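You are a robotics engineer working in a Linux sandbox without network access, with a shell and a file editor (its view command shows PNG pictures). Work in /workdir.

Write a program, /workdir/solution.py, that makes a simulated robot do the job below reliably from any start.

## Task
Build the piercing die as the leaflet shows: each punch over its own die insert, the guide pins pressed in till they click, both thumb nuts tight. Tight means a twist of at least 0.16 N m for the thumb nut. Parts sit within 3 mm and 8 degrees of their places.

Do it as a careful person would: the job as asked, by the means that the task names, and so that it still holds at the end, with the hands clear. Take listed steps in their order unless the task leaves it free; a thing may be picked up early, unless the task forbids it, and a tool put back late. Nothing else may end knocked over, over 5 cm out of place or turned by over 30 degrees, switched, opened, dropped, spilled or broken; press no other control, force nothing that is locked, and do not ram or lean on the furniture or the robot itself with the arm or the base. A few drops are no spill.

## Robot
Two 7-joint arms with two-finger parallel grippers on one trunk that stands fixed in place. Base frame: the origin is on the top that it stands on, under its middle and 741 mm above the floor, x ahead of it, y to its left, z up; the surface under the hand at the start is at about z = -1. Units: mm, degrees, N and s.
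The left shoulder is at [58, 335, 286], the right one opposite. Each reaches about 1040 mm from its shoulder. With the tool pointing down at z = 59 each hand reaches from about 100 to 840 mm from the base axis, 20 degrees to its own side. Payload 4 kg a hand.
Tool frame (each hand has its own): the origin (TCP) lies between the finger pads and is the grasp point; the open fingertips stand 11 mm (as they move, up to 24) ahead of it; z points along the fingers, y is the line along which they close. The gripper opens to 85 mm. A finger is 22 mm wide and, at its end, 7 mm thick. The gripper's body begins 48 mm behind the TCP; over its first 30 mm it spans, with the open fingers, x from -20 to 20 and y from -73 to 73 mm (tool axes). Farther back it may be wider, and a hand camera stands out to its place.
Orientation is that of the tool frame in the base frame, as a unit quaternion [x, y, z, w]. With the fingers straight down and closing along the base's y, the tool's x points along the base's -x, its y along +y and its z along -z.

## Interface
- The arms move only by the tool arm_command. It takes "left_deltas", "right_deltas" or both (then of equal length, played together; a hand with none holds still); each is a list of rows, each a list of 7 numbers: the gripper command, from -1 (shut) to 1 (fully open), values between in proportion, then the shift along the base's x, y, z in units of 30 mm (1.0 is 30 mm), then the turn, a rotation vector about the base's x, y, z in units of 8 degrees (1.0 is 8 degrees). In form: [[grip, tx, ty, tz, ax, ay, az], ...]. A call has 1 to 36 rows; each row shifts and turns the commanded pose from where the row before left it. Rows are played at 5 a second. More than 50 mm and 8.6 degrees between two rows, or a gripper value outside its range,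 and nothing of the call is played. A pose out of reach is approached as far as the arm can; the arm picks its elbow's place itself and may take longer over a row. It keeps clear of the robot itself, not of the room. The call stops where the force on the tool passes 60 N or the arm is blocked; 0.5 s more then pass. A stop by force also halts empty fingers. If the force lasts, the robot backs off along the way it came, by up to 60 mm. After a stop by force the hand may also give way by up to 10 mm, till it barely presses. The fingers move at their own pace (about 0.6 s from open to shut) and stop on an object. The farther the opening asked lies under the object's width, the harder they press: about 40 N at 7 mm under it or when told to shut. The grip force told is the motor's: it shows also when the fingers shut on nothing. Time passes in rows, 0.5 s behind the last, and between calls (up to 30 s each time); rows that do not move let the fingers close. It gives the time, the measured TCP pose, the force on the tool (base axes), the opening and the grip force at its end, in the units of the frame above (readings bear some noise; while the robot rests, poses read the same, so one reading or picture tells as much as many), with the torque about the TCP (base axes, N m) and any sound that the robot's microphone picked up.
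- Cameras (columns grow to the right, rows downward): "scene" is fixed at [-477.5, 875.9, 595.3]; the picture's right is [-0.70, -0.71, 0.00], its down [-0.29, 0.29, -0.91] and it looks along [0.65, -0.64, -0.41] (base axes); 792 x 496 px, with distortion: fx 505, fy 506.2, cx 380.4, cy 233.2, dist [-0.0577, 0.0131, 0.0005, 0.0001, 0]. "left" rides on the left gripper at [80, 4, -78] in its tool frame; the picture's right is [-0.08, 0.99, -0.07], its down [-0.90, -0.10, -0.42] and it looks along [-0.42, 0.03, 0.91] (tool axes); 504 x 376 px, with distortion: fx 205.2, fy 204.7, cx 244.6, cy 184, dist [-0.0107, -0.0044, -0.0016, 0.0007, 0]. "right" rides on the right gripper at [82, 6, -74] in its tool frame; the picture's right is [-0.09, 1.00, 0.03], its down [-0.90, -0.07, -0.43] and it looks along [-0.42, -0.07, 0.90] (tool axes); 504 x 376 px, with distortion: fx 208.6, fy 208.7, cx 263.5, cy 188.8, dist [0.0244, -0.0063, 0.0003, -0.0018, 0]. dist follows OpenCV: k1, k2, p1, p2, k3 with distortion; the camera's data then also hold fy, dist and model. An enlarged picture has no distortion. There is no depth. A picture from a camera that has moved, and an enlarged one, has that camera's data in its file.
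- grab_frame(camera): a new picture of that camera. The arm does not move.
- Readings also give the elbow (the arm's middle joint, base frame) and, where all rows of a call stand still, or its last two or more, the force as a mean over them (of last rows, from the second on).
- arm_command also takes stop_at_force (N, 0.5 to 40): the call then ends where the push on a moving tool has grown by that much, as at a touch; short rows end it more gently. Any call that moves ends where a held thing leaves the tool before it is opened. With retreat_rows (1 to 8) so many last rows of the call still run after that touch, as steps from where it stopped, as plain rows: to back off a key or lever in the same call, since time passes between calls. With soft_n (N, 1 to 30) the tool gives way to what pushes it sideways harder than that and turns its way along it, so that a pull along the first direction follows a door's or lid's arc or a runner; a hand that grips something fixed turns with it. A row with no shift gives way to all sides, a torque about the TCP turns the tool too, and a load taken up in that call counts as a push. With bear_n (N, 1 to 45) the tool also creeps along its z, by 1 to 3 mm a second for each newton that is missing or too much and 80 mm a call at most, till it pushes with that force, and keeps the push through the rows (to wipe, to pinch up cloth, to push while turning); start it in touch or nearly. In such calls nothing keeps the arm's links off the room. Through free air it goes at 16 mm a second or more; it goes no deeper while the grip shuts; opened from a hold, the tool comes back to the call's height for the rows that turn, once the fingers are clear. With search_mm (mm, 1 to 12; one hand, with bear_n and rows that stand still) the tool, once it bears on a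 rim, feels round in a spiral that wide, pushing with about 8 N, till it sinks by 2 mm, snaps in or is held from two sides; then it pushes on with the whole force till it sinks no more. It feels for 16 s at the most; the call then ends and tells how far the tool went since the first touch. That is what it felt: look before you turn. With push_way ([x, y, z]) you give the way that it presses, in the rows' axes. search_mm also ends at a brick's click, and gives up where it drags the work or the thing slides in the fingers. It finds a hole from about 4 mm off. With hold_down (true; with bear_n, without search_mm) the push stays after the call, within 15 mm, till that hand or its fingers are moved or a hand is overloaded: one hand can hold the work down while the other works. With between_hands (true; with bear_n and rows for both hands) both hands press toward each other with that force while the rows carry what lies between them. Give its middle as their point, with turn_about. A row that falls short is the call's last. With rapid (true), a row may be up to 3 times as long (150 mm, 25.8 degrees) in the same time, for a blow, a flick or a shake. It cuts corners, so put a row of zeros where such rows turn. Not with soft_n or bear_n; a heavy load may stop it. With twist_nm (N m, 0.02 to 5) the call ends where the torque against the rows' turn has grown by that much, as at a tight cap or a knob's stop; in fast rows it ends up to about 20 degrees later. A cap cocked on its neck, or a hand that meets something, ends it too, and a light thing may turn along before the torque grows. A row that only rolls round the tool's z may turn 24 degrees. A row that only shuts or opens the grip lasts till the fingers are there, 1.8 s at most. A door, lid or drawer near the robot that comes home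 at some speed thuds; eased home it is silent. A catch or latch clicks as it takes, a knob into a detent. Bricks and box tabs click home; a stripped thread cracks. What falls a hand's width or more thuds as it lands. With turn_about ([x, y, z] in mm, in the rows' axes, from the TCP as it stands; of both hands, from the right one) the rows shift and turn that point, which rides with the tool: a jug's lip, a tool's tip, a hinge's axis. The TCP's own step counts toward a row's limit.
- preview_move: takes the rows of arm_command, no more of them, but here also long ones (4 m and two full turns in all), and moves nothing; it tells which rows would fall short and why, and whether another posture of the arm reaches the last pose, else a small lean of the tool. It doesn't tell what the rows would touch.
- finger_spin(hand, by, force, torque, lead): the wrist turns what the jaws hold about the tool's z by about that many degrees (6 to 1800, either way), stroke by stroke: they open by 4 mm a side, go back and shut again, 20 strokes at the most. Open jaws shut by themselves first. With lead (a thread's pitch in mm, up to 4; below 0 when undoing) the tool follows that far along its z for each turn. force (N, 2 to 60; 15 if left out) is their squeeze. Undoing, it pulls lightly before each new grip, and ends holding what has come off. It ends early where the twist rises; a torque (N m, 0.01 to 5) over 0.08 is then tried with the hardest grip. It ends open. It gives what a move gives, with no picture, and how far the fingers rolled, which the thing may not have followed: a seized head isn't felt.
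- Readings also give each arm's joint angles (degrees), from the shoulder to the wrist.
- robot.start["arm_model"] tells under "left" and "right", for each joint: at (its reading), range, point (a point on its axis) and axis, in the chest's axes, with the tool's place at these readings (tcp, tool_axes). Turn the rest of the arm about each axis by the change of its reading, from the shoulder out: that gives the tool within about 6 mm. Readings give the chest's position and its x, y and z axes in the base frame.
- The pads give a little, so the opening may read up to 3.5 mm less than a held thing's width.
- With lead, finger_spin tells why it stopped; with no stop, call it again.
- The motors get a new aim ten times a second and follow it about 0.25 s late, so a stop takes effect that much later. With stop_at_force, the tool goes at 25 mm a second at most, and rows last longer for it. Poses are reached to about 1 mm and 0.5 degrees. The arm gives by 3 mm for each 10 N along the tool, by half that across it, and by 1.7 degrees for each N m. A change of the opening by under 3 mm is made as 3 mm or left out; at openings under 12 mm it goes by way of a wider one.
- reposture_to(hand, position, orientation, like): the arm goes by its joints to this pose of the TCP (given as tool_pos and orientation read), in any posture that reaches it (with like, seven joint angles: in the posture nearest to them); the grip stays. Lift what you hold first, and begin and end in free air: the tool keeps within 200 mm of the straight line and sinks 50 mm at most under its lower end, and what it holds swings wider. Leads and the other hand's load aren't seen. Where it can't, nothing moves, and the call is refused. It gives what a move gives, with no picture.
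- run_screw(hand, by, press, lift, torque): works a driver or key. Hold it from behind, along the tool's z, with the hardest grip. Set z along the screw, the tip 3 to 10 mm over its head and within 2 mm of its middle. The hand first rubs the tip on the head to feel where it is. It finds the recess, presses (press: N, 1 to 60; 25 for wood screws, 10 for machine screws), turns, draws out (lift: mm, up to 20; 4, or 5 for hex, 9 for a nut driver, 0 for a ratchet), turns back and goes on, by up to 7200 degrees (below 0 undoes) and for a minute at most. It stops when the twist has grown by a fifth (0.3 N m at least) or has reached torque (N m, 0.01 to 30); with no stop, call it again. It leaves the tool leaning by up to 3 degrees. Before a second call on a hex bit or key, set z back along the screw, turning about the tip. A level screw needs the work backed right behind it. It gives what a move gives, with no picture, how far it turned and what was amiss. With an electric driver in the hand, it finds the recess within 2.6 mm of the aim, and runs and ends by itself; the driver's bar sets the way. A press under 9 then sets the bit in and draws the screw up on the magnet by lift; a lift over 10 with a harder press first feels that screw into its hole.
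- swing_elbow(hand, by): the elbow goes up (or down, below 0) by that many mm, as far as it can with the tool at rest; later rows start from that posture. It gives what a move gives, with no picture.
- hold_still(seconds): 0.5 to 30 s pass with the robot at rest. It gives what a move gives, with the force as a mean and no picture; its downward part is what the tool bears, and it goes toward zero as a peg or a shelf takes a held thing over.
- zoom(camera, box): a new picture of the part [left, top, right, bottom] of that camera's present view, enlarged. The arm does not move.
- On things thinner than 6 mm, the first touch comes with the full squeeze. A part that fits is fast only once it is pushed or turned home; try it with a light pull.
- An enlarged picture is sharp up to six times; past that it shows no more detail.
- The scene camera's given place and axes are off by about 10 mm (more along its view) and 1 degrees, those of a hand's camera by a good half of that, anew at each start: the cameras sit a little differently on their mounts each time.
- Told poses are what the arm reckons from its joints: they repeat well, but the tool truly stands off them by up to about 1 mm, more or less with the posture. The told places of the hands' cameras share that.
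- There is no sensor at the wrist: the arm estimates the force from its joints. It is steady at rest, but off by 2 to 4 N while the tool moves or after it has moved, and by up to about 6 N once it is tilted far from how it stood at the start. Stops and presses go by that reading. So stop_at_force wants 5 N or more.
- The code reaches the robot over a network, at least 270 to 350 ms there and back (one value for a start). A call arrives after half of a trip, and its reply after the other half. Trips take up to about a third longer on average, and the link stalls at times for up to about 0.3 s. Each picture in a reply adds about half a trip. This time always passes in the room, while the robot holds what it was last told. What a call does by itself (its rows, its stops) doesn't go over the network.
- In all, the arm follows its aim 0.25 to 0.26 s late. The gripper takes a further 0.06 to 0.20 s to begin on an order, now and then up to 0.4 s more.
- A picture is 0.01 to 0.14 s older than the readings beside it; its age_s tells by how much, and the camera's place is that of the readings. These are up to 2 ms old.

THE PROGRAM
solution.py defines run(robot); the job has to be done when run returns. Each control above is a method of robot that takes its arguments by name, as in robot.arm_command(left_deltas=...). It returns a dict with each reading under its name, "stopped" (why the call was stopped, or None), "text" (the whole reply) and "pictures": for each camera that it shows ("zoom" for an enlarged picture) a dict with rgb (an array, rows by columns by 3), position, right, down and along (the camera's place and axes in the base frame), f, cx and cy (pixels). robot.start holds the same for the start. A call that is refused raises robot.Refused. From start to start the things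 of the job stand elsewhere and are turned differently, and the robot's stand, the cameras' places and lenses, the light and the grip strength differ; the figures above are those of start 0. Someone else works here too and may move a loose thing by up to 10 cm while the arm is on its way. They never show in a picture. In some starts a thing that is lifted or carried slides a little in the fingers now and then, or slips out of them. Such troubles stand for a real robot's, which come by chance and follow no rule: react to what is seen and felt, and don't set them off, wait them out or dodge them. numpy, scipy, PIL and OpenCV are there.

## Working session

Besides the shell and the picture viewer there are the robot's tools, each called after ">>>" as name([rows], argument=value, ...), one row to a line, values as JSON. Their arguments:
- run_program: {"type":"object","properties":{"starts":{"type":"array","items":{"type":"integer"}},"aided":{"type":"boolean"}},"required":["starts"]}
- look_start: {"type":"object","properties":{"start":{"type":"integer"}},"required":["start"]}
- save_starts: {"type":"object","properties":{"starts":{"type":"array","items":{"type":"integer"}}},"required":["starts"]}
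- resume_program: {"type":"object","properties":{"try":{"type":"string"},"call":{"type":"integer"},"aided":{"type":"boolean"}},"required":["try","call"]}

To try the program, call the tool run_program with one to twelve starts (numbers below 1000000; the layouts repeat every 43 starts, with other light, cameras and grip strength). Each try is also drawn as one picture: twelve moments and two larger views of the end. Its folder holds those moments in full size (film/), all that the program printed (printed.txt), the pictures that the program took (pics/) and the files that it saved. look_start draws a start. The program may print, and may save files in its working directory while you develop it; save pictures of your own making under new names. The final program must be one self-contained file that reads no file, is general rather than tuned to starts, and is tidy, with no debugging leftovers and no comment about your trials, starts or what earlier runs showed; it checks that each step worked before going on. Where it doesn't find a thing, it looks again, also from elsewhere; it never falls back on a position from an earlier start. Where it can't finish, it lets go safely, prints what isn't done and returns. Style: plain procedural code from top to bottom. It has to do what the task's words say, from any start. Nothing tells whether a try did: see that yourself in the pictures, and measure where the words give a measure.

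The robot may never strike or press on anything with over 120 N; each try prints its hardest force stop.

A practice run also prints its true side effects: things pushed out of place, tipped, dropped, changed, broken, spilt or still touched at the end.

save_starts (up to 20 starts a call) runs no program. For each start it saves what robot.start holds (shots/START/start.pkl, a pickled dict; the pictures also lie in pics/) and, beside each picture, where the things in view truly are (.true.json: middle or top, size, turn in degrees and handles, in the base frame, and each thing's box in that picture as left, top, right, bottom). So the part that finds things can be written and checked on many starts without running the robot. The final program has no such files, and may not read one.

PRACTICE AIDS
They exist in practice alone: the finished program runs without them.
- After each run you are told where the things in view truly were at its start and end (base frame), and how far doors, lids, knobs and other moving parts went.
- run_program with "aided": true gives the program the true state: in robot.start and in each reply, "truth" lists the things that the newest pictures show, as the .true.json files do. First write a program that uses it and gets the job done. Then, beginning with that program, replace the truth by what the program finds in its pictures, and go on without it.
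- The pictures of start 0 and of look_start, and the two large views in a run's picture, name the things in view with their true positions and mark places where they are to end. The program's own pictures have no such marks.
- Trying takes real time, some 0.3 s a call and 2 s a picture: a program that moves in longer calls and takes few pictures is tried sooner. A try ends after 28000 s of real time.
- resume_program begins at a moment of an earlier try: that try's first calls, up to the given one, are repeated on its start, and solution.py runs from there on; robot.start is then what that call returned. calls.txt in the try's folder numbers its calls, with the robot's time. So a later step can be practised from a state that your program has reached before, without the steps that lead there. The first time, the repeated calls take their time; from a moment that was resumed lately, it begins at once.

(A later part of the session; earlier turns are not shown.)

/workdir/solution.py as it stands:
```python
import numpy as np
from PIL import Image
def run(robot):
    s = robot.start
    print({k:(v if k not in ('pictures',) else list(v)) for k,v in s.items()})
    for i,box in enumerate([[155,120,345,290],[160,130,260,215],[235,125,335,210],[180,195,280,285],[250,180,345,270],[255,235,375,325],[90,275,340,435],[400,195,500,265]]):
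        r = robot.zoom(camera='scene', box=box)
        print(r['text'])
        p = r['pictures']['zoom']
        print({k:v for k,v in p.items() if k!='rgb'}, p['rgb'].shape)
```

```bash
cd /workdir; grep -E "==|die shoe" /tmp/all.txt | paste - - | sed 's/  */ /g'; echo; awk '/==/{s=$3} !/==/{print s, $0}' /tmp/all.txt | grep -vE "\.0 0 \[" | sed 's/  */ /g'; cut -c5-32 /tmp/all.txt | grep -v tart | sort | uniq -c;  sed 's/  */ /g' /tmp/all.txt | grep -v == | awk -F'[' '{print $1, $3}' | cut -d']' -f1 | sort | uniq -c
python3 - <<'EOF'
from PIL import Image
for k in range(5):
    W=Image.new('RGB',(792*2,496*2))
    for i in range(4):
        W.paste(Image.open(f'shots/{k*4+i}/pics/000_scene.png'),((i%2)*792,(i//2)*496))
    W.save(f'/tmp/m{k}.png')
EOF
python3 -c "import cv2,scipy,numpy,sys;print(cv2.__version__,scipy.__version__,numpy.__version__,sys.version)"; pip list 2>/dev/null; which gcc g++ cc
```

```text
== start 0 [431.6, 616.4, 303.4] [375.9, 17.7, 344.6] [-477.5 875.9 595.3]	 die shoe [287.0, 269.0, 54.0] [220.0, 120.0, 110.0] -136.0 0 [-1.0, 109.0] 
== start 1 [427.9, 168.2, 254.8] [435.2, -148.0, 295.6] [-88. -13.5 795.3]	 die shoe [276.0, -94.0, 49.0] [220.0, 120.0, 110.0] 98.0 0 [-6.0, 105.0] 
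== start 2 [477.2, 505.5, 266.1] [376.1, 15.2, 312.4] [-293.4 1800.6 712.5]	 die shoe [356.0, 162.0, 49.0] [220.0, 120.0, 110.0] -91.0 0 [-6.0, 105.0] 
== start 3 [439.3, 319.8, 339.5] [371.4, -60.6, 324.5] [-760.4 674.9 902.1]	 die shoe [269.0, -54.0, 48.0] [220.0, 120.0, 110.0] 170.0 0 [-7.0, 103.0] 
== start 4 [439.2, 611.3, 245.0] [372.5, 51.6, 268.2] [-325.3 1564.2 1252.1]	 die shoe [377.0, 149.0, 55.0] [220.0, 120.0, 110.0] 101.0 0 [0.0, 110.0] 
== start 5 [397.8, 447.0, 314.2] [369.4, 73.0, 324.4] [-192.6 1795.5 910.4]	 die shoe [355.0, 228.0, 49.0] [220.0, 120.0, 110.0] -62.0 0 [-6.0, 104.0] 
== start 6 [438.7, 548.0, 244.7] [376.1, 1.0, 271.6] [ 36.9 1082. 610.6]	 die shoe [277.0, 50.0, 45.0] [220.0, 120.0, 110.0] 177.0 0 [-10.0, 101.0] 
== start 7 [207.8, 781.9, 275.6] [375.9, 18.9, 335.2] [-798.9 932.6 1134.9]	 die shoe [271.0, 142.0, 51.0] [220.0, 120.0, 110.0] -153.0 0 [-4.0, 106.0] 
== start 8 [399.3, 573.2, 319.3] [368.8, 74.0, 348.5] [-213.5 1627.3 1033.9]	 die shoe [271.0, 42.0, 49.0] [220.0, 120.0, 110.0] -131.0 0 [-6.0, 104.0] 
== start 9 [398.2, 370.6, 330.6] [376.3, -2.1, 274.8] [ -64.7 386.8 1377.6]	 die shoe [377.0, 58.0, 46.0] [220.0, 120.0, 110.0] 0.0 0 [-9.0, 101.0] 
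== start 10 [405.8, 506.7, 321.2] [376.3, 4.2, 278.0] [-440.8 1164.2 925.5]	 die shoe [281.0, 204.0, 54.0] [220.0, 120.0, 110.0] -41.0 0 [-1.0, 109.0] 
== start 11 [497.2, 319.2, 267.9] [442.8, -122.4, 266.1] [-132.3 248.6 1400.4]	 die shoe [310.0, -82.0, 50.0] [220.0, 120.0, 110.0] -85.0 0 [-5.0, 105.0] 
== start 12 [426.5, 171.7, 339.6] [494.1, -227.9, 311.3] [132.6 800.7 529.8]	 die shoe [299.0, -169.0, 47.0] [220.0, 120.0, 110.0] -157.0 0 [-8.0, 102.0] 
== start 13 [442.5, 125.4, 264.8] [340.5, -714.4, 268.2] [-352.9 10.7 1403.6]	 die shoe [329.0, -200.0, 48.0] [220.0, 120.0, 110.0] -153.0 0 [-7.0, 103.0] 
== start 14 [490.4, 234.1, 309.5] [444.6, -116.2, 267.8] [-856.2 1788.9 651.1]	 die shoe [372.0, -85.0, 49.0] [220.0, 120.0, 110.0] -165.0 0 [-6.0, 104.0] 
== start 15 [540.3, 57.0, 348.4] [492.3, -393.0, 278.6] [-227.9 314.2 1122.1]	 die shoe [340.0, -196.0, 50.0] [220.0, 120.0, 110.0] -13.0 0 [-5.0, 105.0] 
== start 16 [363.8, 451.0, 338.6] [373.6, 38.9, 317.3] [ 151.3 1010.9 609.3]	 die shoe [322.0, 67.0, 46.0] [220.0, 120.0, 110.0] -140.0 0 [-9.0, 101.0] 
== start 17 [539.1, 66.4, 340.0] [426.5, -337.4, 316.1] [-279.9 -17.6 1513.3]	 die shoe [215.0, -201.0, 49.0] [220.0, 120.0, 110.0] -76.0 0 [-6.0, 104.0] 
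== start 18 [470.0, 557.1, 294.6] [375.5, 21.5, 350.4] [-518.6 1122.5 529.7]	 die shoe [242.0, 82.0, 52.0] [220.0, 120.0, 110.0] 160.0 0 [-3.0, 108.0] 
== start 19 [464.0, 592.4, 243.0] [376.3, 2.7, 291.7] [-596.2 1124.2 736.5]	 die shoe [368.0, 222.0, 51.0] [220.0, 120.0, 110.0] 146.0 0 [-4.0, 106.0] 

0 guide pin [462.0, 504.0, 18.0] [14.0, 14.0, 26.0] -132.0 90 [11.0, 25.0] 
1 pillar spacer [254.0, 150.0, 8.0] [24.0, 24.0, 16.0] 180.0 41 [-9.0, 24.0] 
1 urethane spring [553.0, 232.0, 7.0] [27.0, 27.0, 25.0] -80.0 90 [-11.0, 25.0] 
2 large round piercing punch [353.0, 391.0, 4.0] [22.0, 22.0, 53.0] -171.0 84 [-14.0, 22.0] 
3 guide pin [295.0, 389.0, 12.0] [14.0, 14.0, 26.0] -147.0 90 [4.0, 20.0] 
3 pillar spacer [172.0, 179.0, 6.0] [24.0, 24.0, 16.0] 112.0 38 [-10.0, 22.0] 
5 guide pin [574.0, 537.0, 13.0] [14.0, 14.0, 26.0] -102.0 90 [6.0, 20.0] 
6 guide pin [569.0, 610.0, 9.0] [14.0, 14.0, 26.0] -173.0 90 [2.0, 16.0] 
9 guide pin [433.0, 424.0, 10.0] [14.0, 14.0, 26.0] -106.0 90 [3.0, 17.0] 
10 guide pin [423.0, 616.0, 18.0] [14.0, 14.0, 26.0] -85.0 90 [11.0, 25.0] 
11 guide pin [484.0, 325.0, 13.0] [14.0, 14.0, 26.0] -72.0 90 [5.0, 22.0] 
11 guide pin [538.0, 273.0, 13.0] [14.0, 14.0, 26.0] -140.0 90 [5.0, 22.0] 
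11 thumb nut [208.0, -481.0, 5.0] [30.0, 29.0, 14.0] -159.0 24 [-8.0, 17.0] 
12 guide pin [559.0, 305.0, 11.0] [14.0, 14.0, 26.0] 156.0 90 [4.0, 18.0] 
13 guide pin [494.0, 84.0, 12.0] [14.0, 14.0, 26.0] 109.0 90 [5.0, 19.0] 
14 guide pin [573.0, 308.0, 13.0] [14.0, 14.0, 26.0] -97.0 90 [6.0, 20.0] 
14 urethane spring [512.0, 125.0, 6.0] [27.0, 27.0, 25.0] 161.0 90 [-11.0, 24.0] 
15 guide pin [481.0, 221.0, 14.0] [14.0, 14.0, 26.0] -135.0 90 [6.0, 22.0] 
15 large round piercing punch [285.0, 14.0, 5.0] [22.0, 22.0, 53.0] 26.0 84 [-11.0, 20.0] 
17 guide pin [443.0, 232.0, 13.0] [14.0, 14.0, 26.0] 25.0 90 [6.0, 20.0] 
18 guide pin [396.0, 476.0, 16.0] [14.0, 14.0, 26.0] 27.0 90 [9.0, 23.0] 
18 pillar spacer [194.0, 253.0, 9.0] [24.0, 24.0, 16.0] -43.0 90 [-7.0, 24.0] 
19 guide pin [495.0, 539.0, 15.0] [14.0, 14.0, 26.0] -49.0 90 [7.0, 23.0] 
19 urethane spring [550.0, 424.0, 13.0] [27.0, 27.0, 25.0] 132.0 27 [-7.0, 33.0] 
     20 backing plate               
     20 die shoe                    
     15 guide pin                   
     20 large round die insert      
     20 large round piercing punch  
     26 pillar collar               
     39 pillar spacer               
     20 punch holder plate          
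     19 small round die insert      
     18 small round piercing punch  
     20 square die insert           
     20 square piercing punch       
     20 stripper plate              
      3 thumb nut                   
     40 urethane spring             
     20  backing plate  190.0, 38.0, 8.0
     20  die shoe  220.0, 120.0, 110.0
     15  guide pin  14.0, 14.0, 26.0
     20  large round die insert  30.0, 30.0, 22.0
     20  large round piercing punch  22.0, 22.0, 53.0
     26  pillar collar  23.0, 23.0, 12.0
     39  pillar spacer  24.0, 24.0, 16.0
     20  punch holder plate  190.0, 38.0, 10.0
     19  small round die insert  22.0, 22.0, 22.0
     18  small round piercing punch  16.0, 16.0, 53.0
     20  square die insert  24.0, 24.0, 22.0
     20  square piercing punch  18.0, 18.0, 53.0
     20  stripper plate  190.0, 38.0, 8.0
      3  thumb nut  30.0, 29.0, 14.0
     40  urethane spring  27.0, 27.0, 25.0
4.12.0 1.16.1 2.3.5 3.13.15 (main, Aug  5 2026, 12:25:43) [GCC 15.3.0]which: no gcc in (/usr/local/sbin:/usr/local/bin:/usr/sbin:/usr/bin:/sbin:/bin)
which: no g++ in (/usr/local/sbin:/usr/local/bin:/usr/sbin:/usr/bin:/sbin:/bin)
which: no cc in (/usr/local/sbin:/usr/local/bin:/usr/sbin:/usr/bin:/sbin:/bin)
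```

View /tmp/m0.png

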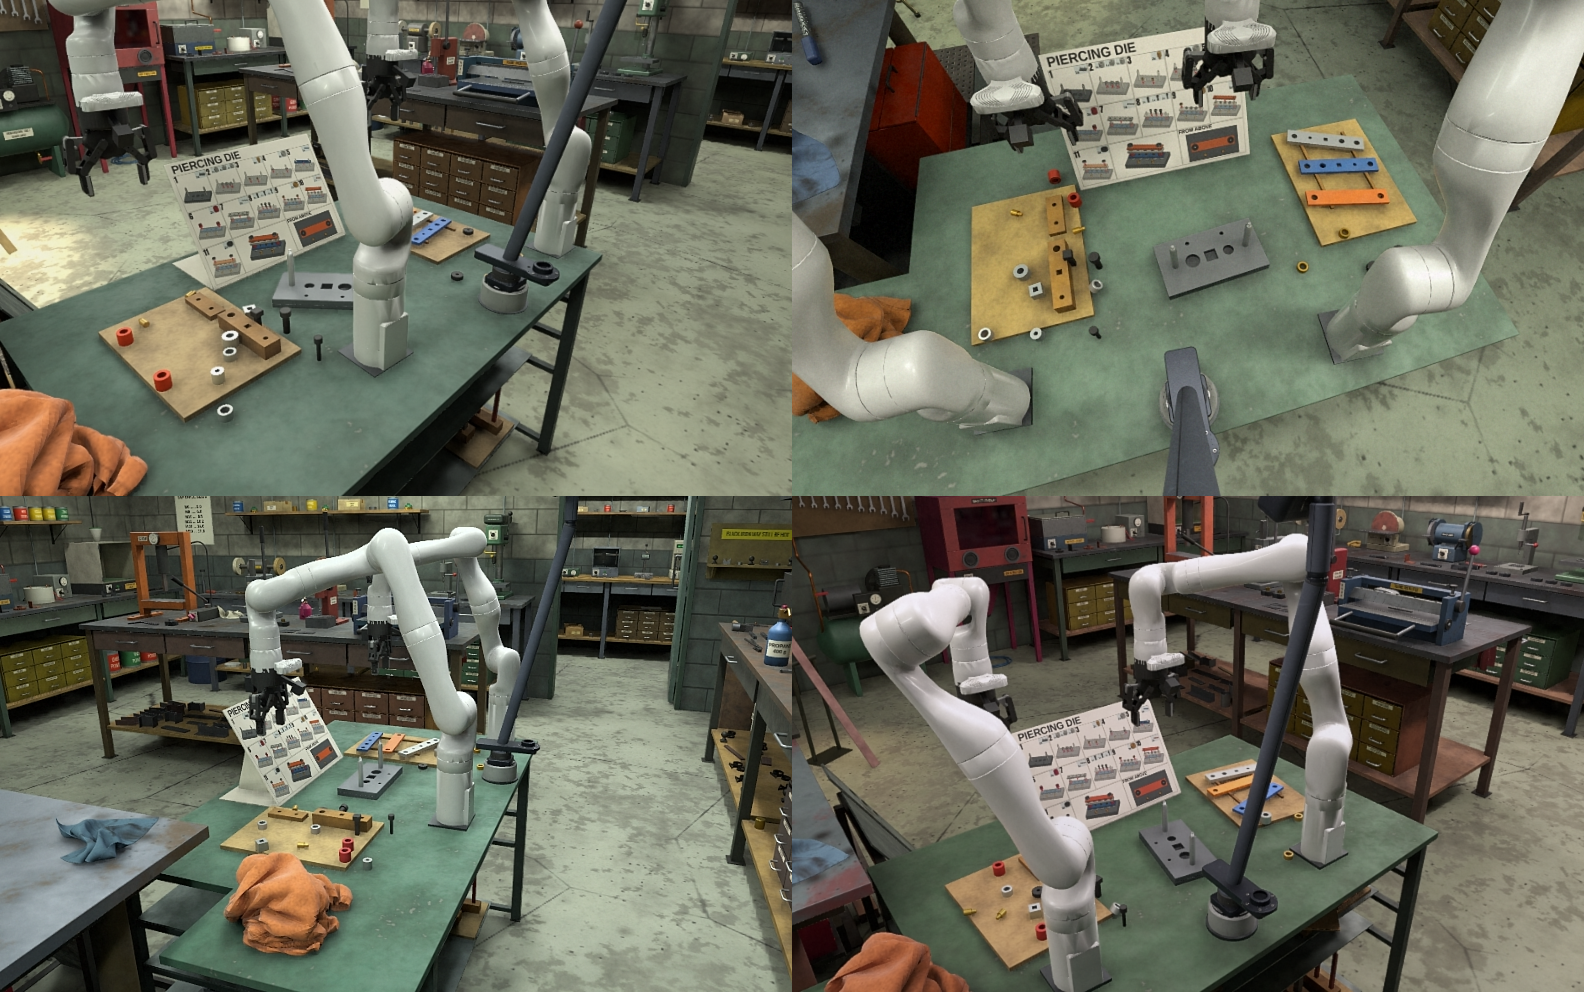

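View /tmp/m2.png

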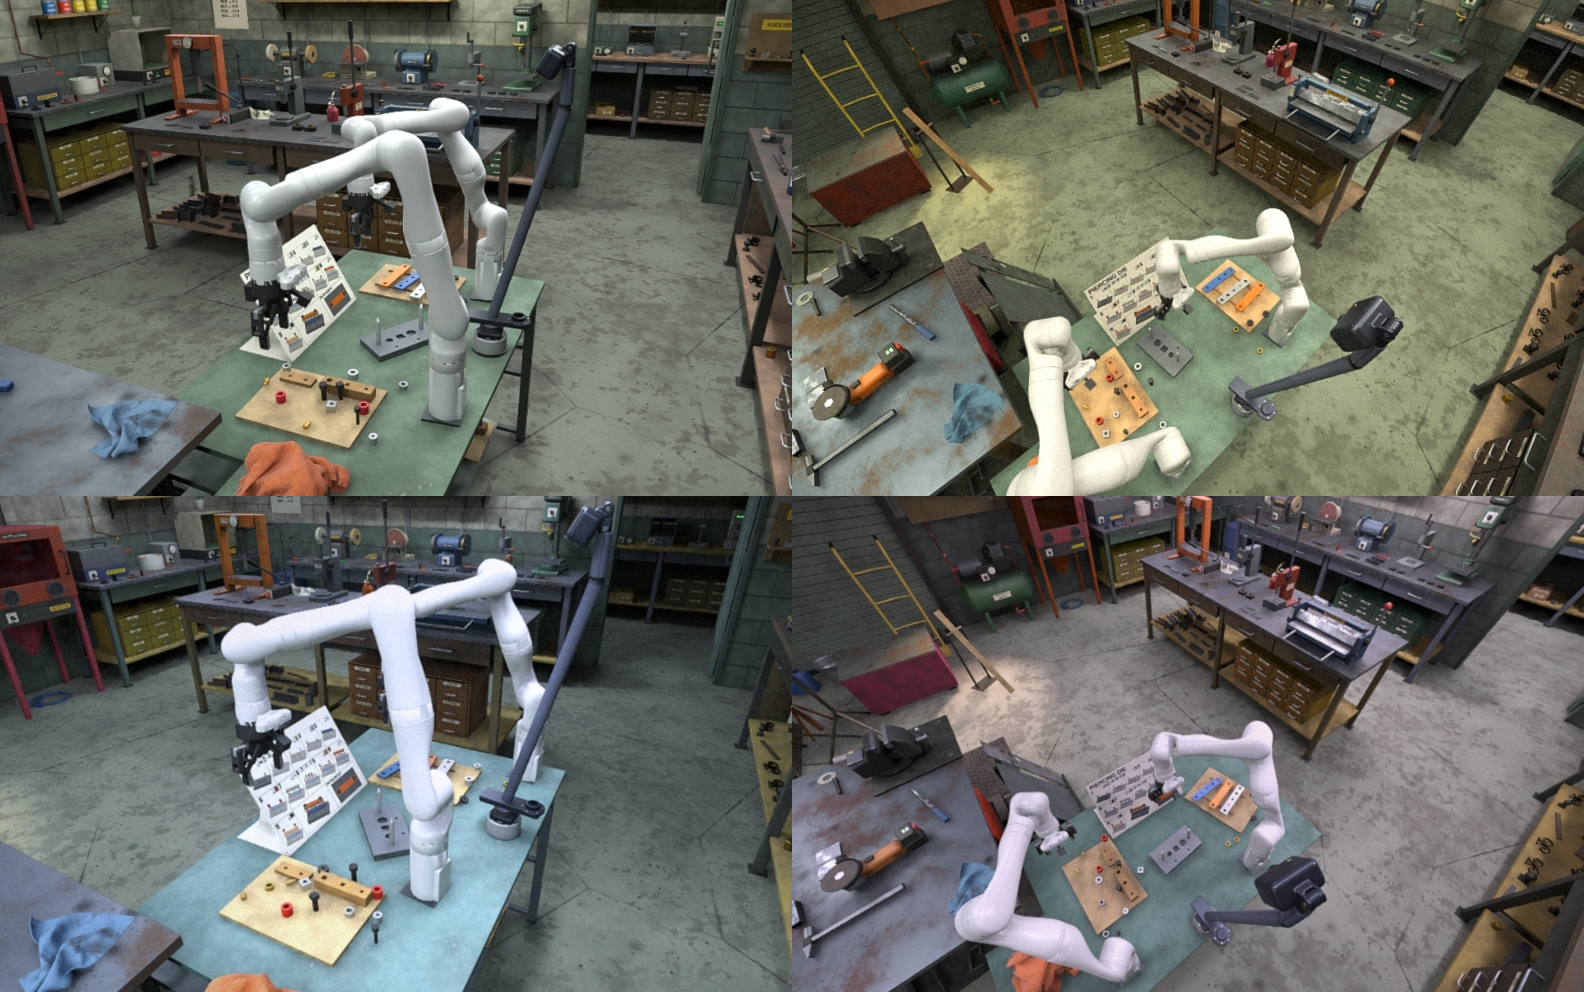

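View /tmp/m3.png

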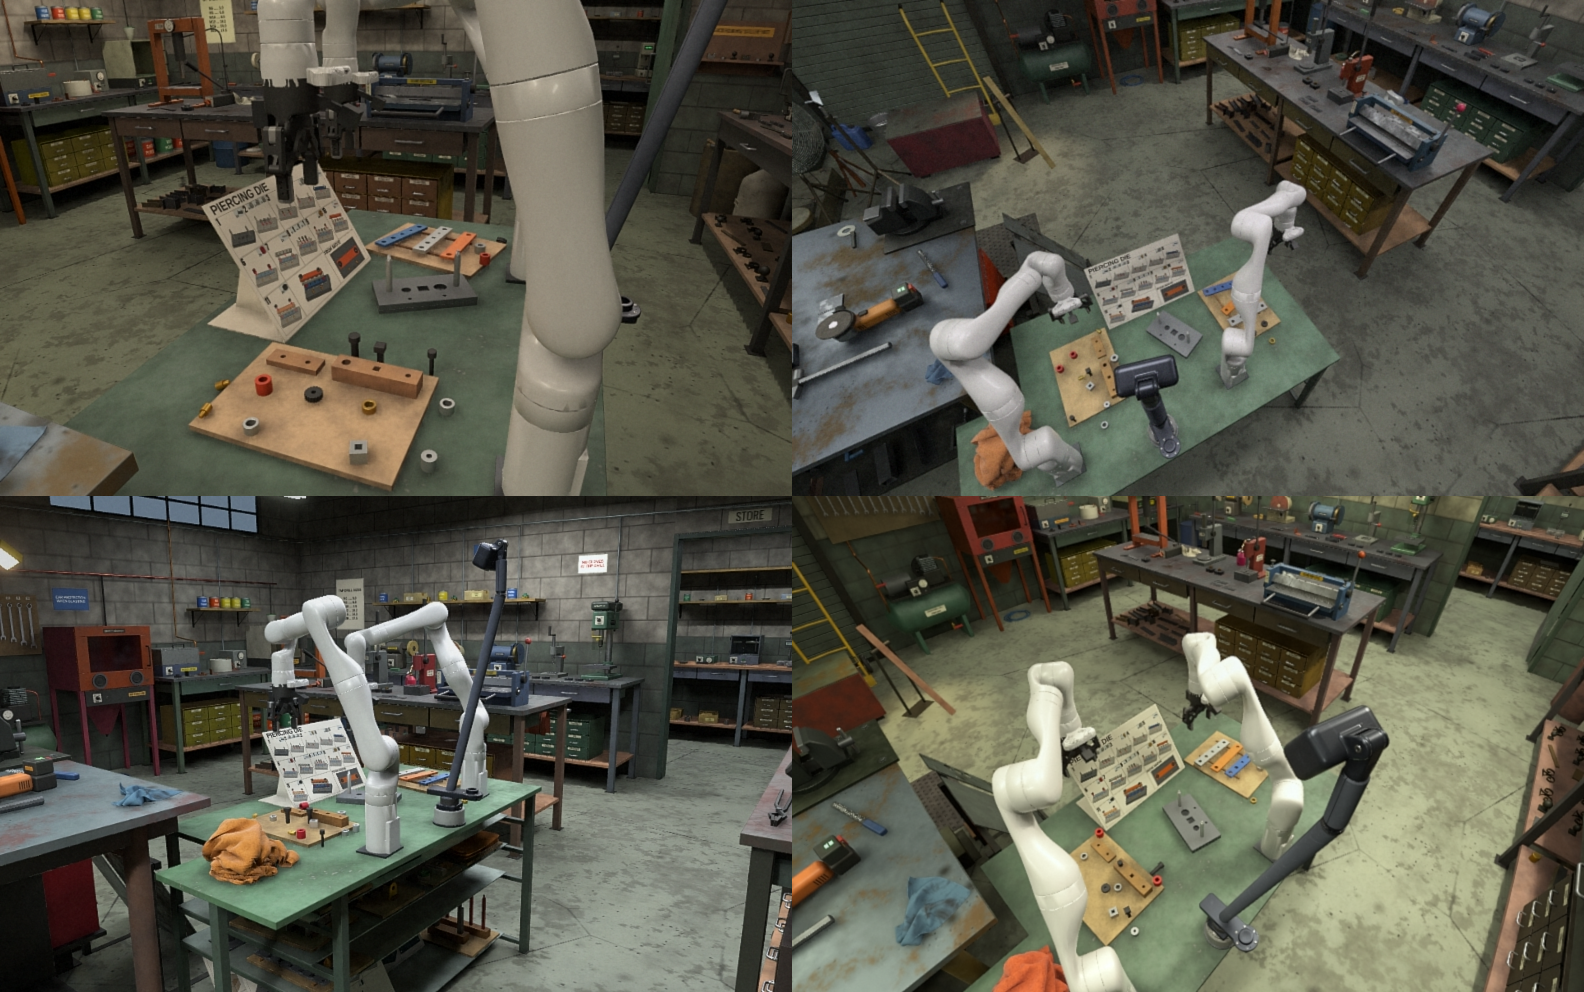

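View /tmp/m4.png

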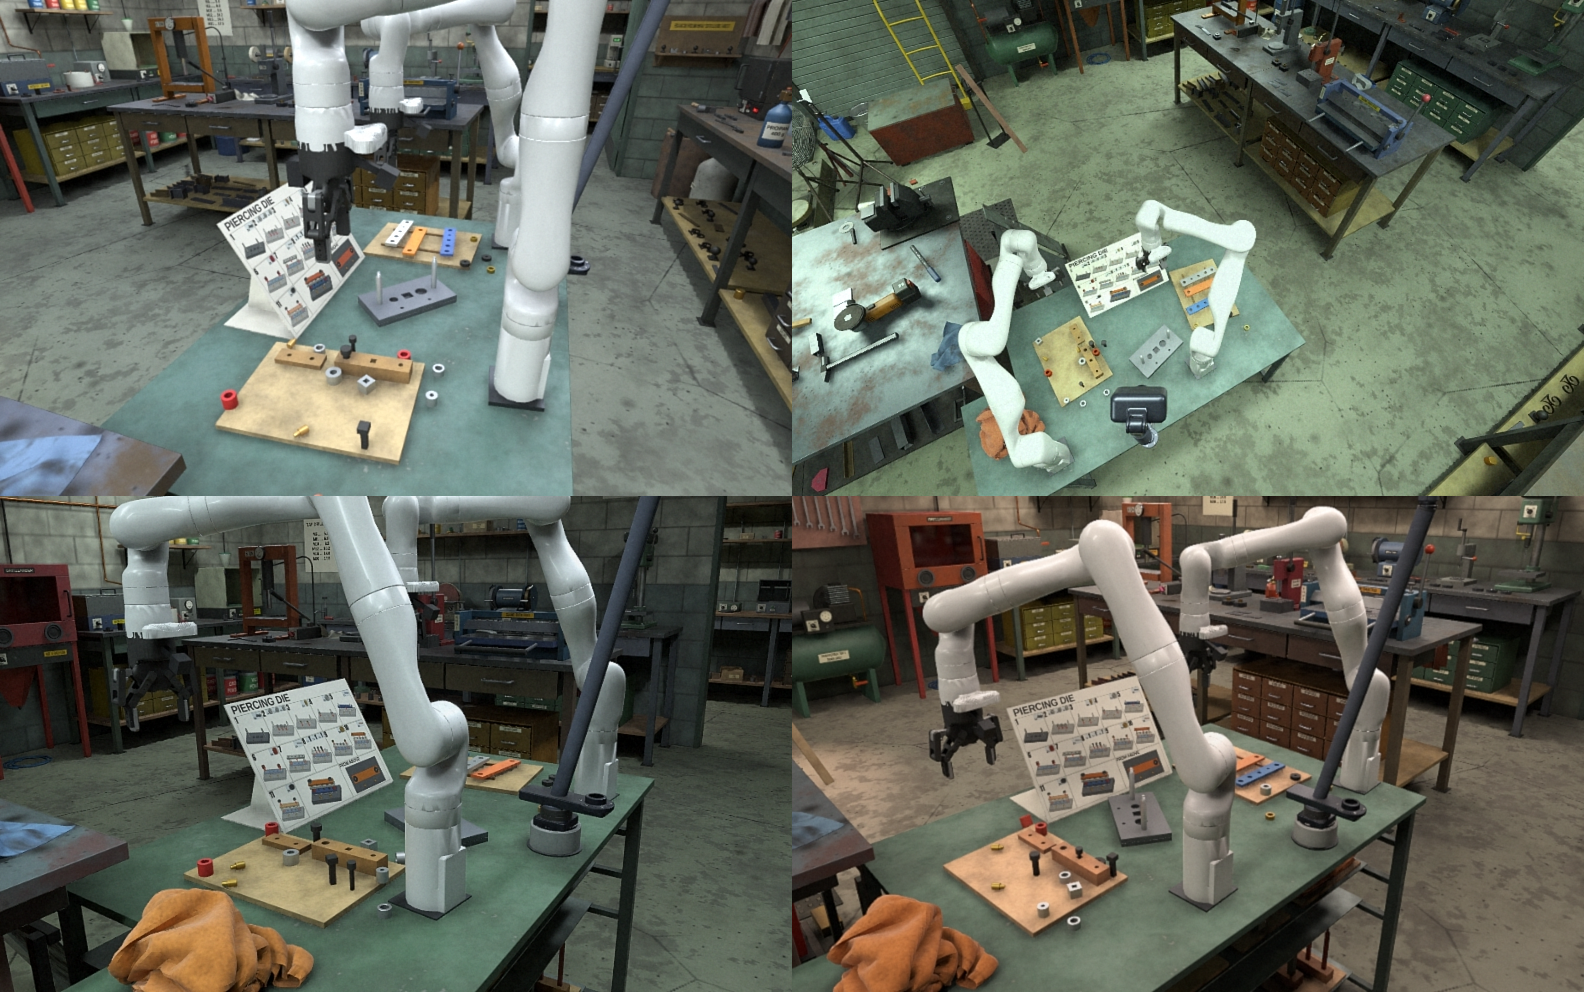

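```bash
mkdir -p /workdir/dev; cd /workdir; cat > dev/base0.py <<'EOF'
import time, pickle
import numpy as np
from scipy.spatial.transform import Rotation as Rot
S = {}
LOG = []
DOWN = np.diag([-1.0, 1.0, -1.0])
SH = {'left': np.array([60, 330.]), 'right': np.array([60, -330.])}
def Rz(a): return Rot.from_euler('z', a, degrees=True).as_matrix()
def Ry(a): return Rot.from_euler('y', a, degrees=True).as_matrix()
def Rx(a): return Rot.from_euler('x', a, degrees=True).as_matrix()
def init(robot):
    S['robot'] = robot; S['r'] = robot.start; S['grip'] = {h: robot.start[h+'_gripper_width']/42.5-1 if robot.start[h+'_gripper_force']<1 else -1 for h in SH}
    for h in SH: S['grip'][h]=float(np.clip(S['grip'][h],-1,1))
def pose(h):
    r = S['r']; return np.array(r[h+'_tool_pos'], float), Rot.from_quat(r[h+'_orientation']).as_matrix()
def cmd(h, rows, **kw):
    r = S['robot'].arm_command(**{h+'_deltas': [[float(x) for x in w] for w in rows]}, **kw)
    S['r'] = {**S['r'], **r}
    if r['stopped']: print('STOP', r['stopped'])
    return r
def az(h, p): d = p[:2]-SH[h]; return np.degrees(np.arctan2(d[1], d[0]))
def yaw_of(R): return np.degrees(np.arctan2(-R[0,1], R[1,1]))
def ori(yaw, pitch=0): return Rz(yaw) @ DOWN @ Ry(pitch)
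def move(h, p, yaw, pitch=0, step=40, **kw):
    p = np.array(p, float); p0, R0 = pose(h)
    y0 = yaw_of(R0); M = (Rz(y0)@DOWN).T@R0; t0 = np.degrees(np.arctan2(M[0,2], M[2,2]))
    a0, a1 = az(h,p0), az(h,p)
    y0 = a0 + (y0-a0) % 360; y1 = a1 + (yaw-a1) % 360
    n = int(max(np.linalg.norm(p-p0)/step, np.hypot(y1-y0, pitch-t0)/7.5)) + 1
    rows = []; Rp = R0
    for i in range(1, n+1):
        R = ori(y0+(y1-y0)*i/n, t0+(pitch-t0)*i/n)
        rows.append([S['grip'][h], *((p-p0)/n/30), *(Rot.from_matrix(R@Rp.T).as_rotvec(degrees=True)/8)]); Rp = R
    for i in range(0, n, 36):
        r = cmd(h, rows[i:i+36], **kw)
        if r['stopped']: break
    return r
def grip(h, w, n=1):
    S['grip'][h] = float(np.clip(w/42.5-1,-1,1)); return cmd(h, [[S['grip'][h],0,0,0,0,0,0]]*n)
def snap(h, box=None, tag=''):
    if box is None:
        r = S['robot'].grab_frame(camera=h); p = r['pictures'][h]
    else:
        r = S['robot'].zoom(camera=h, box=[float(b) for b in box]); p = r['pictures']['zoom']
    LOG.append(dict(pic=p, hand=h, box=box, tag=tag, truth=r.get('truth'), state={k:v for k,v in S['r'].items() if k not in('pictures','truth')}))
    return r
def save(): pickle.dump(LOG, open('log.pkl','wb'))
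EOF
cat dev/base0.py > solution.py; cat >> solution.py <<'EOF'
def run(robot):
    init(robot); T=time.time()
    def note(s,r=None): print('##',s, round(time.time()-T,1), S['r']['t']); (r is not None) and print(r['text'], list(r.keys()), list(r['pictures']))
    r=move('right',[350,-350,300],180); note('right away',r)
    r=move('left',[260,230,200],180); note('left over',r)
    r=snap('left'); note('frame',r)
    r=snap('left',[0,0,504,376]); note('zoom1',r); print({k:v for k,v in r['pictures']['zoom'].items() if k!='rgb'}, r['pictures']['zoom']['rgb'].shape)
    r=snap('left',[126,0,378,188]); note('zoom2',r); print({k:v for k,v in r['pictures']['zoom'].items() if k!='rgb'}, r['pictures']['zoom']['rgb'].shape)
    r=snap('left',[190,80,290,180]); note('zoom3',r); print({k:v for k,v in r['pictures']['zoom'].items() if k!='rgb'}, r['pictures']['zoom']['rgb'].shape)
    r=grip('left',0); note('shut',r)
    r=snap('left'); r=snap('left',[180,200,320,305])
    r=grip('left',24); note('24',r)
    r=snap('left'); r=snap('left',[180,200,320,305])
    r=robot.preview_move(left_deltas=[[1,0,0,0,0,0,30],[1,30,0,0,0,0,0]]); note('preview',r)
    r=robot.preview_move(left_deltas=[[1,0,0,0,0,0,3],[1,1,0,0,0,0,0]]); note('preview',r)
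    r=move('left',[260,530,150],180); note('left over board',r)
    r=snap('left'); r=snap('left',[126,0,378,188]); r=snap('left',[126,100,378,288]); print(r.get('truth'))
    r=robot.hold_still(seconds=1); note('hold',r)
    save()
EOF
```

```text
(no output)
```

>>> run_program(starts=[0], aided=true)

```text
start 0: the program ran to its end; ended at 27 s after 19 calls; force stops 0; side effects: none; picture: runs/003_start0/film.png
truly, at the start (base frame, mm): die shoe middle [287.0, 269.0, 54.0], turned -136.0 degrees; small round die insert middle [178.0, 593.0, 22.0], turned -71.0 degrees; small round piercing punch middle [117.0, 425.0, 25.0], turned -39.0 degrees; square die insert middle [307.0, 451.0, 22.0], turned -19.0 degrees; square piercing punch middle [250.0, 468.0, 37.0], turned -82.0 degrees; large round die insert middle [253.0, 527.0, 22.0], turned 126.0 degrees; large round piercing punch middle [229.0, 418.0, 25.0], turned 126.0 degrees; pillar spacer middle [106.0, 620.0, 7.0], turned -87.0 degrees; urethane spring middle [227.0, 667.0, 23.0], turned -71.0 degrees; pillar spacer middle [218.0, 548.0, 19.0], turned -80.0 degrees; urethane spring middle [395.0, 669.0, 23.0], turned 13.0 degrees; stripper plate middle [325.0, -131.0, 23.0], turned -78.0 degrees; punch holder plate middle [395.0, -128.0, 24.0], turned 100.0 degrees; backing plate middle [485.0, -119.0, 23.0], turned 76.0 degrees; guide pin middle [462.0, 504.0, 18.0], turned -132.0 degrees; thumb nut middle [254.0, -211.0, 18.0], turned -50.0 degrees
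truly, at the end (base frame, mm): die shoe middle [287.0, 269.0, 54.0], turned -136.0 degrees; small round die insert middle [178.0, 593.0, 22.0], turned -71.0 degrees; small round piercing punch middle [117.0, 425.0, 25.0], turned -39.0 degrees; square die insert middle [307.0, 451.0, 22.0], turned -19.0 degrees; square piercing punch middle [250.0, 468.0, 37.0], turned -82.0 degrees; large round die insert middle [253.0, 527.0, 22.0], turned 126.0 degrees; large round piercing punch middle [229.0, 418.0, 25.0], turned 126.0 degrees; pillar spacer middle [106.0, 620.0, 7.0], turned -87.0 degrees; urethane spring middle [227.0, 667.0, 23.0], turned -71.0 degrees; pillar collar middle [74.0, -52.0, 5.0], turned 81.0 degrees; pillar spacer middle [218.0, 548.0, 19.0], turned -80.0 degrees; urethane spring middle [395.0, 669.0, 23.0], turned 13.0 degrees; pillar collar middle [85.0, -203.0, 5.0], turned 13.0 degrees; stripper plate middle [325.0, -131.0, 23.0], turned -78.0 degrees; punch holder plate middle [395.0, -128.0, 24.0], turned 100.0 degrees; backing plate middle [485.0, -119.0, 23.0], turned 76.0 degrees
]}, {'name': 'pillar spacer', 'centre': [106.0, 620.0, 7.0], 'size': [24.0, 24.0, 16.0], 'yaw': -87.0, 'tilt': 0, 'foot_top_z': [-1.0, 15.0]}, {'name': 'urethane spring', 'centre': [227.0, 667.0, 23.0], 'size': [27.0, 27.0, 25.0], 'yaw': -71.0, 'tilt': 0, 'foot_top_z': [11.0, 36.0]}, {'name': 'pillar spacer', 'centre': [218.0, 548.0, 19.0], 'size': [24.0, 24.0, 16.0], 'yaw': -80.0, 'tilt': 0, 'foot_top_z': [11.0, 27.0]}, {'name': 'urethane spring', 'centre': [395.0, 669.0, 23.0], 'size': [27.0, 27.0, 25.0], 'yaw': 13.0, 'tilt': 0, 'foot_top_z': [11.0, 36.0]}, {'name': 'stripper plate', 'centre': [325.0, -131.0, 23.0], 'size': [190.0, 38.0, 8.0], 'yaw': -78.0, 'tilt':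 0, 'foot_top_z': [19.0, 27.0]}, {'name': 'punch holder plate', 'centre': [395.0, -128.0, 24.0], 'size': [190.0, 38.0, 10.0], 'yaw': 100.0, 'tilt': 0, 'foot_top_z': [19.0, 29.0]}, {'name': 'backing plate', 'centre': [485.0, -119.0, 23.0], 'size': [190.0, 38.0, 8.0], 'yaw': 76.0, 'tilt': 0, 'foot_top_z': [19.0, 27.0]}, {'name': 'guide pin', 'centre': [462.0, 504.0, 18.0], 'size': [14.0, 14.0, 26.0], 'yaw': -132.0, 'tilt': 90, 'foot_top_z': [11.0, 25.0]}, {'name': 'thumb nut', 'centre': [254.0, -211.0, 18.0], 'size': [30.0, 29.0, 14.0], 'yaw': -50.0, 'tilt': 0, 'foot_top_z': [11.0, 25.0]}]
## hold 20.1 23.3
t: 26.7
left_tool_pos: [260.3, 528.8, 151.4]
left_orientation: [1.0, -0.001, 0.001, 0.003]
left_ft_force: [-0.9, 1.5, -1.0]
left_mean force: [-0.83, 1.52, -0.93]
left_ft_torque: [-0.29, -0.2, 0.06]
left_gripper_width: 24.0
left_gripper_force: 0.0
left_joint angles: [-25.5, 10.9, 23.1, 129.2, -6.9, 41.3, 53.6]
left_elbow: [131.1, 371.0, 699.0]
right_tool_pos: [350.6, -349.8, 299.7]
right_orientation: [1.0, 0.0, 0.0, -0.002]
right_ft_force: [-0.4, 0.8, 0.1]
right_mean force: [-0.47, 0.88, 0.05]
right_ft_torque: [-0.15, 0.0, -0.11]
right_gripper_width: 85.3
right_gripper_force: 0.0
right_joint angles: [26.0, -2.1, 29.5, 109.9, 0.9, 72.0, 3.2]
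right_elbow: [52.1, -340.8, 705.9]
chest position: [-0.1, 0.1, 285.8]
chest axes: [[1.0, 0.0, 0.0], [0.0, 1.0, 0.0], [0.0, 0.0, 1.0]] ['stopped', 'text', 't', 'left_tool_pos', 'left_orientation', 'left_ft_force', 'left_mean force', 'left_ft_torque', 'left_gripper_width', 'left_gripper_force', 'left_joint angles', 'left_elbow', 'right_tool_pos', 'right_orientation', 'right_ft_force', 'right_mean force', 'right_ft_torque', 'right_gripper_width', 'right_gripper_force', 'right_joint angles', 'right_elbow', 'chest position', 'chest axes', 'truth', 'pictures'] []
```

```bash
cd /workdir; grep -vE "^(chest|right_|left_ft_torque|left_elbow|\[\{)" runs/003_start0/printed.txt | cut -c1-600; cat runs/003_start0/calls.txt | cut -c1-200; ls runs/003_start0/pics; python3 - <<'EOF'
from PIL import Image
import glob
fs=sorted(glob.glob('/workdir/runs/003_start0/pics/*.png'))[3:]
print(fs)
W=Image.new('RGB',(504*4,376*3))
for i,f in enumerate(fs[:12]):
    im=Image.open(f); print(im.size); W.paste(im,((i%4)*504,(i//4)*376))
W.save('/tmp/m.png')
EOF
```

```text
## right away 3.2 5.7
t: 5.7
left_tool_pos: [431.7, 616.4, 303.4]
left_orientation: [0.0, 1.0, 0.0, 0.0]
left_ft_force: [0.2, 0.1, 0.0]
left_gripper_width: 85.3
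left_gripper_force: 0.1
left_joint angles: [-21.4, 23.2, 25.1, 79.5, -9.8, 79.5, -133.5]
right joints allow a turn about the tool's z of: [170.0, -170.0]
## left over 6.7 11.6
t: 11.6
left_tool_pos: [258.6, 228.6, 200.7]
left_orientation: [1.0, 0.0, 0.001, -0.004]
left_ft_force: [0.2, 1.6, 0.0]
left_gripper_width: 85.3
left_gripper_force: 0.1
left_joint angles: [10.9, -2.7, -15.4, 131.2, -0.5, 51.6, -26.1]
left joints allow a turn about the tool's z of: [200.0, -150.0]
## frame 7.6 11.6
taken ['stopped', 'text', 'taken', 'truth', 'pictures'] ['left']
## zoom1 8.2 11.6
0.93 times; it has an f, cx and cy of its own ['stopped', 'text', '0.93 times; it has an f, cx and cy of its own', 'truth', 'pictures'] ['zoom']
{'position': array([337.8, 223.7, 278.5]), 'right': array([-0.0769, -0.9949,  0.0663]), 'down': array([-0.9032,  0.0977,  0.4179]), 'along': array([-0.4222, -0.0277, -0.906 ]), 'f': 191.7, 'cx': 244.4, 'cy': 182.0, 'age_s': 0.029} (376, 504, 3)
## zoom2 8.8 11.6
1.97 times; it has an f, cx and cy of its own ['stopped', 'text', '1.97 times; it has an f, cx and cy of its own', 'truth', 'pictures'] ['zoom']
{'position': array([337.8, 223.7, 278.5]), 'right': array([-0.077 , -0.9949,  0.0663]), 'down': array([-0.9032,  0.0977,  0.4179]), 'along': array([-0.4222, -0.0277, -0.9061]), 'f': 403.5, 'cx': 237.5, 'cy': 368.0, 'age_s': 0.043} (376, 504, 3)
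## zoom3 9.4 11.6
3.75 times; it has an f, cx and cy of its own ['stopped', 'text', '3.75 times; it has an f, cx and cy of its own', 'truth', 'pictures'] ['zoom']
{'position': array([337.8, 223.7, 278.5]), 'right': array([-0.077 , -0.9949,  0.0663]), 'down': array([-0.9032,  0.0977,  0.4179]), 'along': array([-0.4223, -0.0277, -0.906 ]), 'f': 769.2, 'cx': 269.4, 'cy': 391.3, 'age_s': 0.03} (376, 504, 3)
## shut 10.7 15.7
t: 15.7
left_tool_pos: [258.9, 229.1, 200.7]
left_orientation: [1.0, -0.001, 0.001, -0.002]
left_ft_force: [0.4, 1.8, 0.2]
left_mean force: [0.34, 1.82, 0.12]
left_gripper_width: 0.0
left_gripper_force: 30.9
left_joint angles: [10.8, -2.8, -15.2, 131.2, -0.6, 51.5, -25.5]
left joints allow a turn about the tool's z of: [200.0, -150.0]
## 24 13.3 18.2
t: 18.2
left_tool_pos: [258.9, 229.1, 200.7]
left_orientation: [1.0, -0.001, 0.001, -0.002]
left_ft_force: [0.3, 1.8, 0.2]
left_mean force: [0.33, 1.86, 0.16]
left_gripper_width: 24.0
left_gripper_force: 0.0
left_joint angles: [10.8, -2.8, -15.2, 131.2, -0.7, 51.5, -25.5]
left joints allow a turn about the tool's z of: [200.0, -150.0]
## preview 15.1 18.2
left hand would fall short: row 2 (row 2: joint 6, 7 at its end (1 is at the shoulder); short by 762.0 mm and 0.0 degrees; no clear posture reaches the last pose from here) ['stopped', 'text', 'left hand would fall short', 'truth', 'pictures'] []
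## preview 15.4 18.2
every row is in reach ['stopped', 'text', 'every row is in reach', 'truth', 'pictures'] []
## left over board 17.1 23.3
t: 23.3
left_tool_pos: [260.2, 528.7, 151.3]
left_orientation: [1.0, -0.001, 0.001, 0.003]
left_ft_force: [-0.7, 1.4, -0.4]
left_gripper_width: 24.0
left_gripper_force: 0.1
left_joint angles: [-25.6, 10.9, 23.1, 129.2, -6.9, 41.3, 53.6]
left joints allow a turn about the tool's z of: [130.0, -310.0]
## hold 20.1 23.3
t: 26.7
left_tool_pos: [260.3, 528.8, 151.4]
left_orientation: [1.0, -0.001, 0.001, 0.003]
left_ft_force: [-0.9, 1.5, -1.0]
left_mean force: [-0.83, 1.52, -0.93]
left_gripper_width: 24.0
left_gripper_force: 0.0
left_joint angles: [-25.5, 10.9, 23.1, 129.2, -6.9, 41.3, 53.6]
1 5.7 s arm_command
2 11.6 s arm_command
3 12.0 s grab_frame
4 12.6 s zoom
5 13.1 s zoom
6 13.7 s zoom
7 15.7 s arm_command
8 16.0 s grab_frame
9 16.6 s zoom
10 18.2 s arm_command
11 18.6 s grab_frame
12 19.1 s zoom
13 19.7 s preview_move
14 20.0 s preview_move
15 23.3 s arm_command
16 23.6 s grab_frame
17 24.1 s zoom
18 24.7 s zoom
19 26.7 s hold_still
000_left.json
000_left.png
000_right.json
000_right.png
000_scene.json
000_scene.png
005_left.json
005_left.png
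006_zoom.json
006_zoom.png
007_zoom.json
007_zoom.png
008_zoom.json
008_zoom.png
010_left.json
010_left.png
011_zoom.json
011_zoom.png
014_left.json
014_left.png
015_zoom.json
015_zoom.png
020_left.json
020_left.png
021_zoom.json
021_zoom.png
022_zoom.json
022_zoom.png
['/workdir/runs/003_start0/pics/005_left.png', '/workdir/runs/003_start0/pics/006_zoom.png', '/workdir/runs/003_start0/pics/007_zoom.png', '/workdir/runs/003_start0/pics/008_zoom.png', '/workdir/runs/003_start0/pics/010_left.png', '/workdir/runs/003_start0/pics/011_zoom.png', '/workdir/runs/003_start0/pics/014_left.png', '/workdir/runs/003_start0/pics/015_zoom.png', '/workdir/runs/003_start0/pics/020_left.png', '/workdir/runs/003_start0/pics/021_zoom.png', '/workdir/runs/003_start0/pics/022_zoom.png']
(504, 376)
(504, 376)
(504, 376)
(504, 376)
(504, 376)
(504, 376)
(504, 376)
(504, 376)
(504, 376)
(504, 376)
(504, 376)
```

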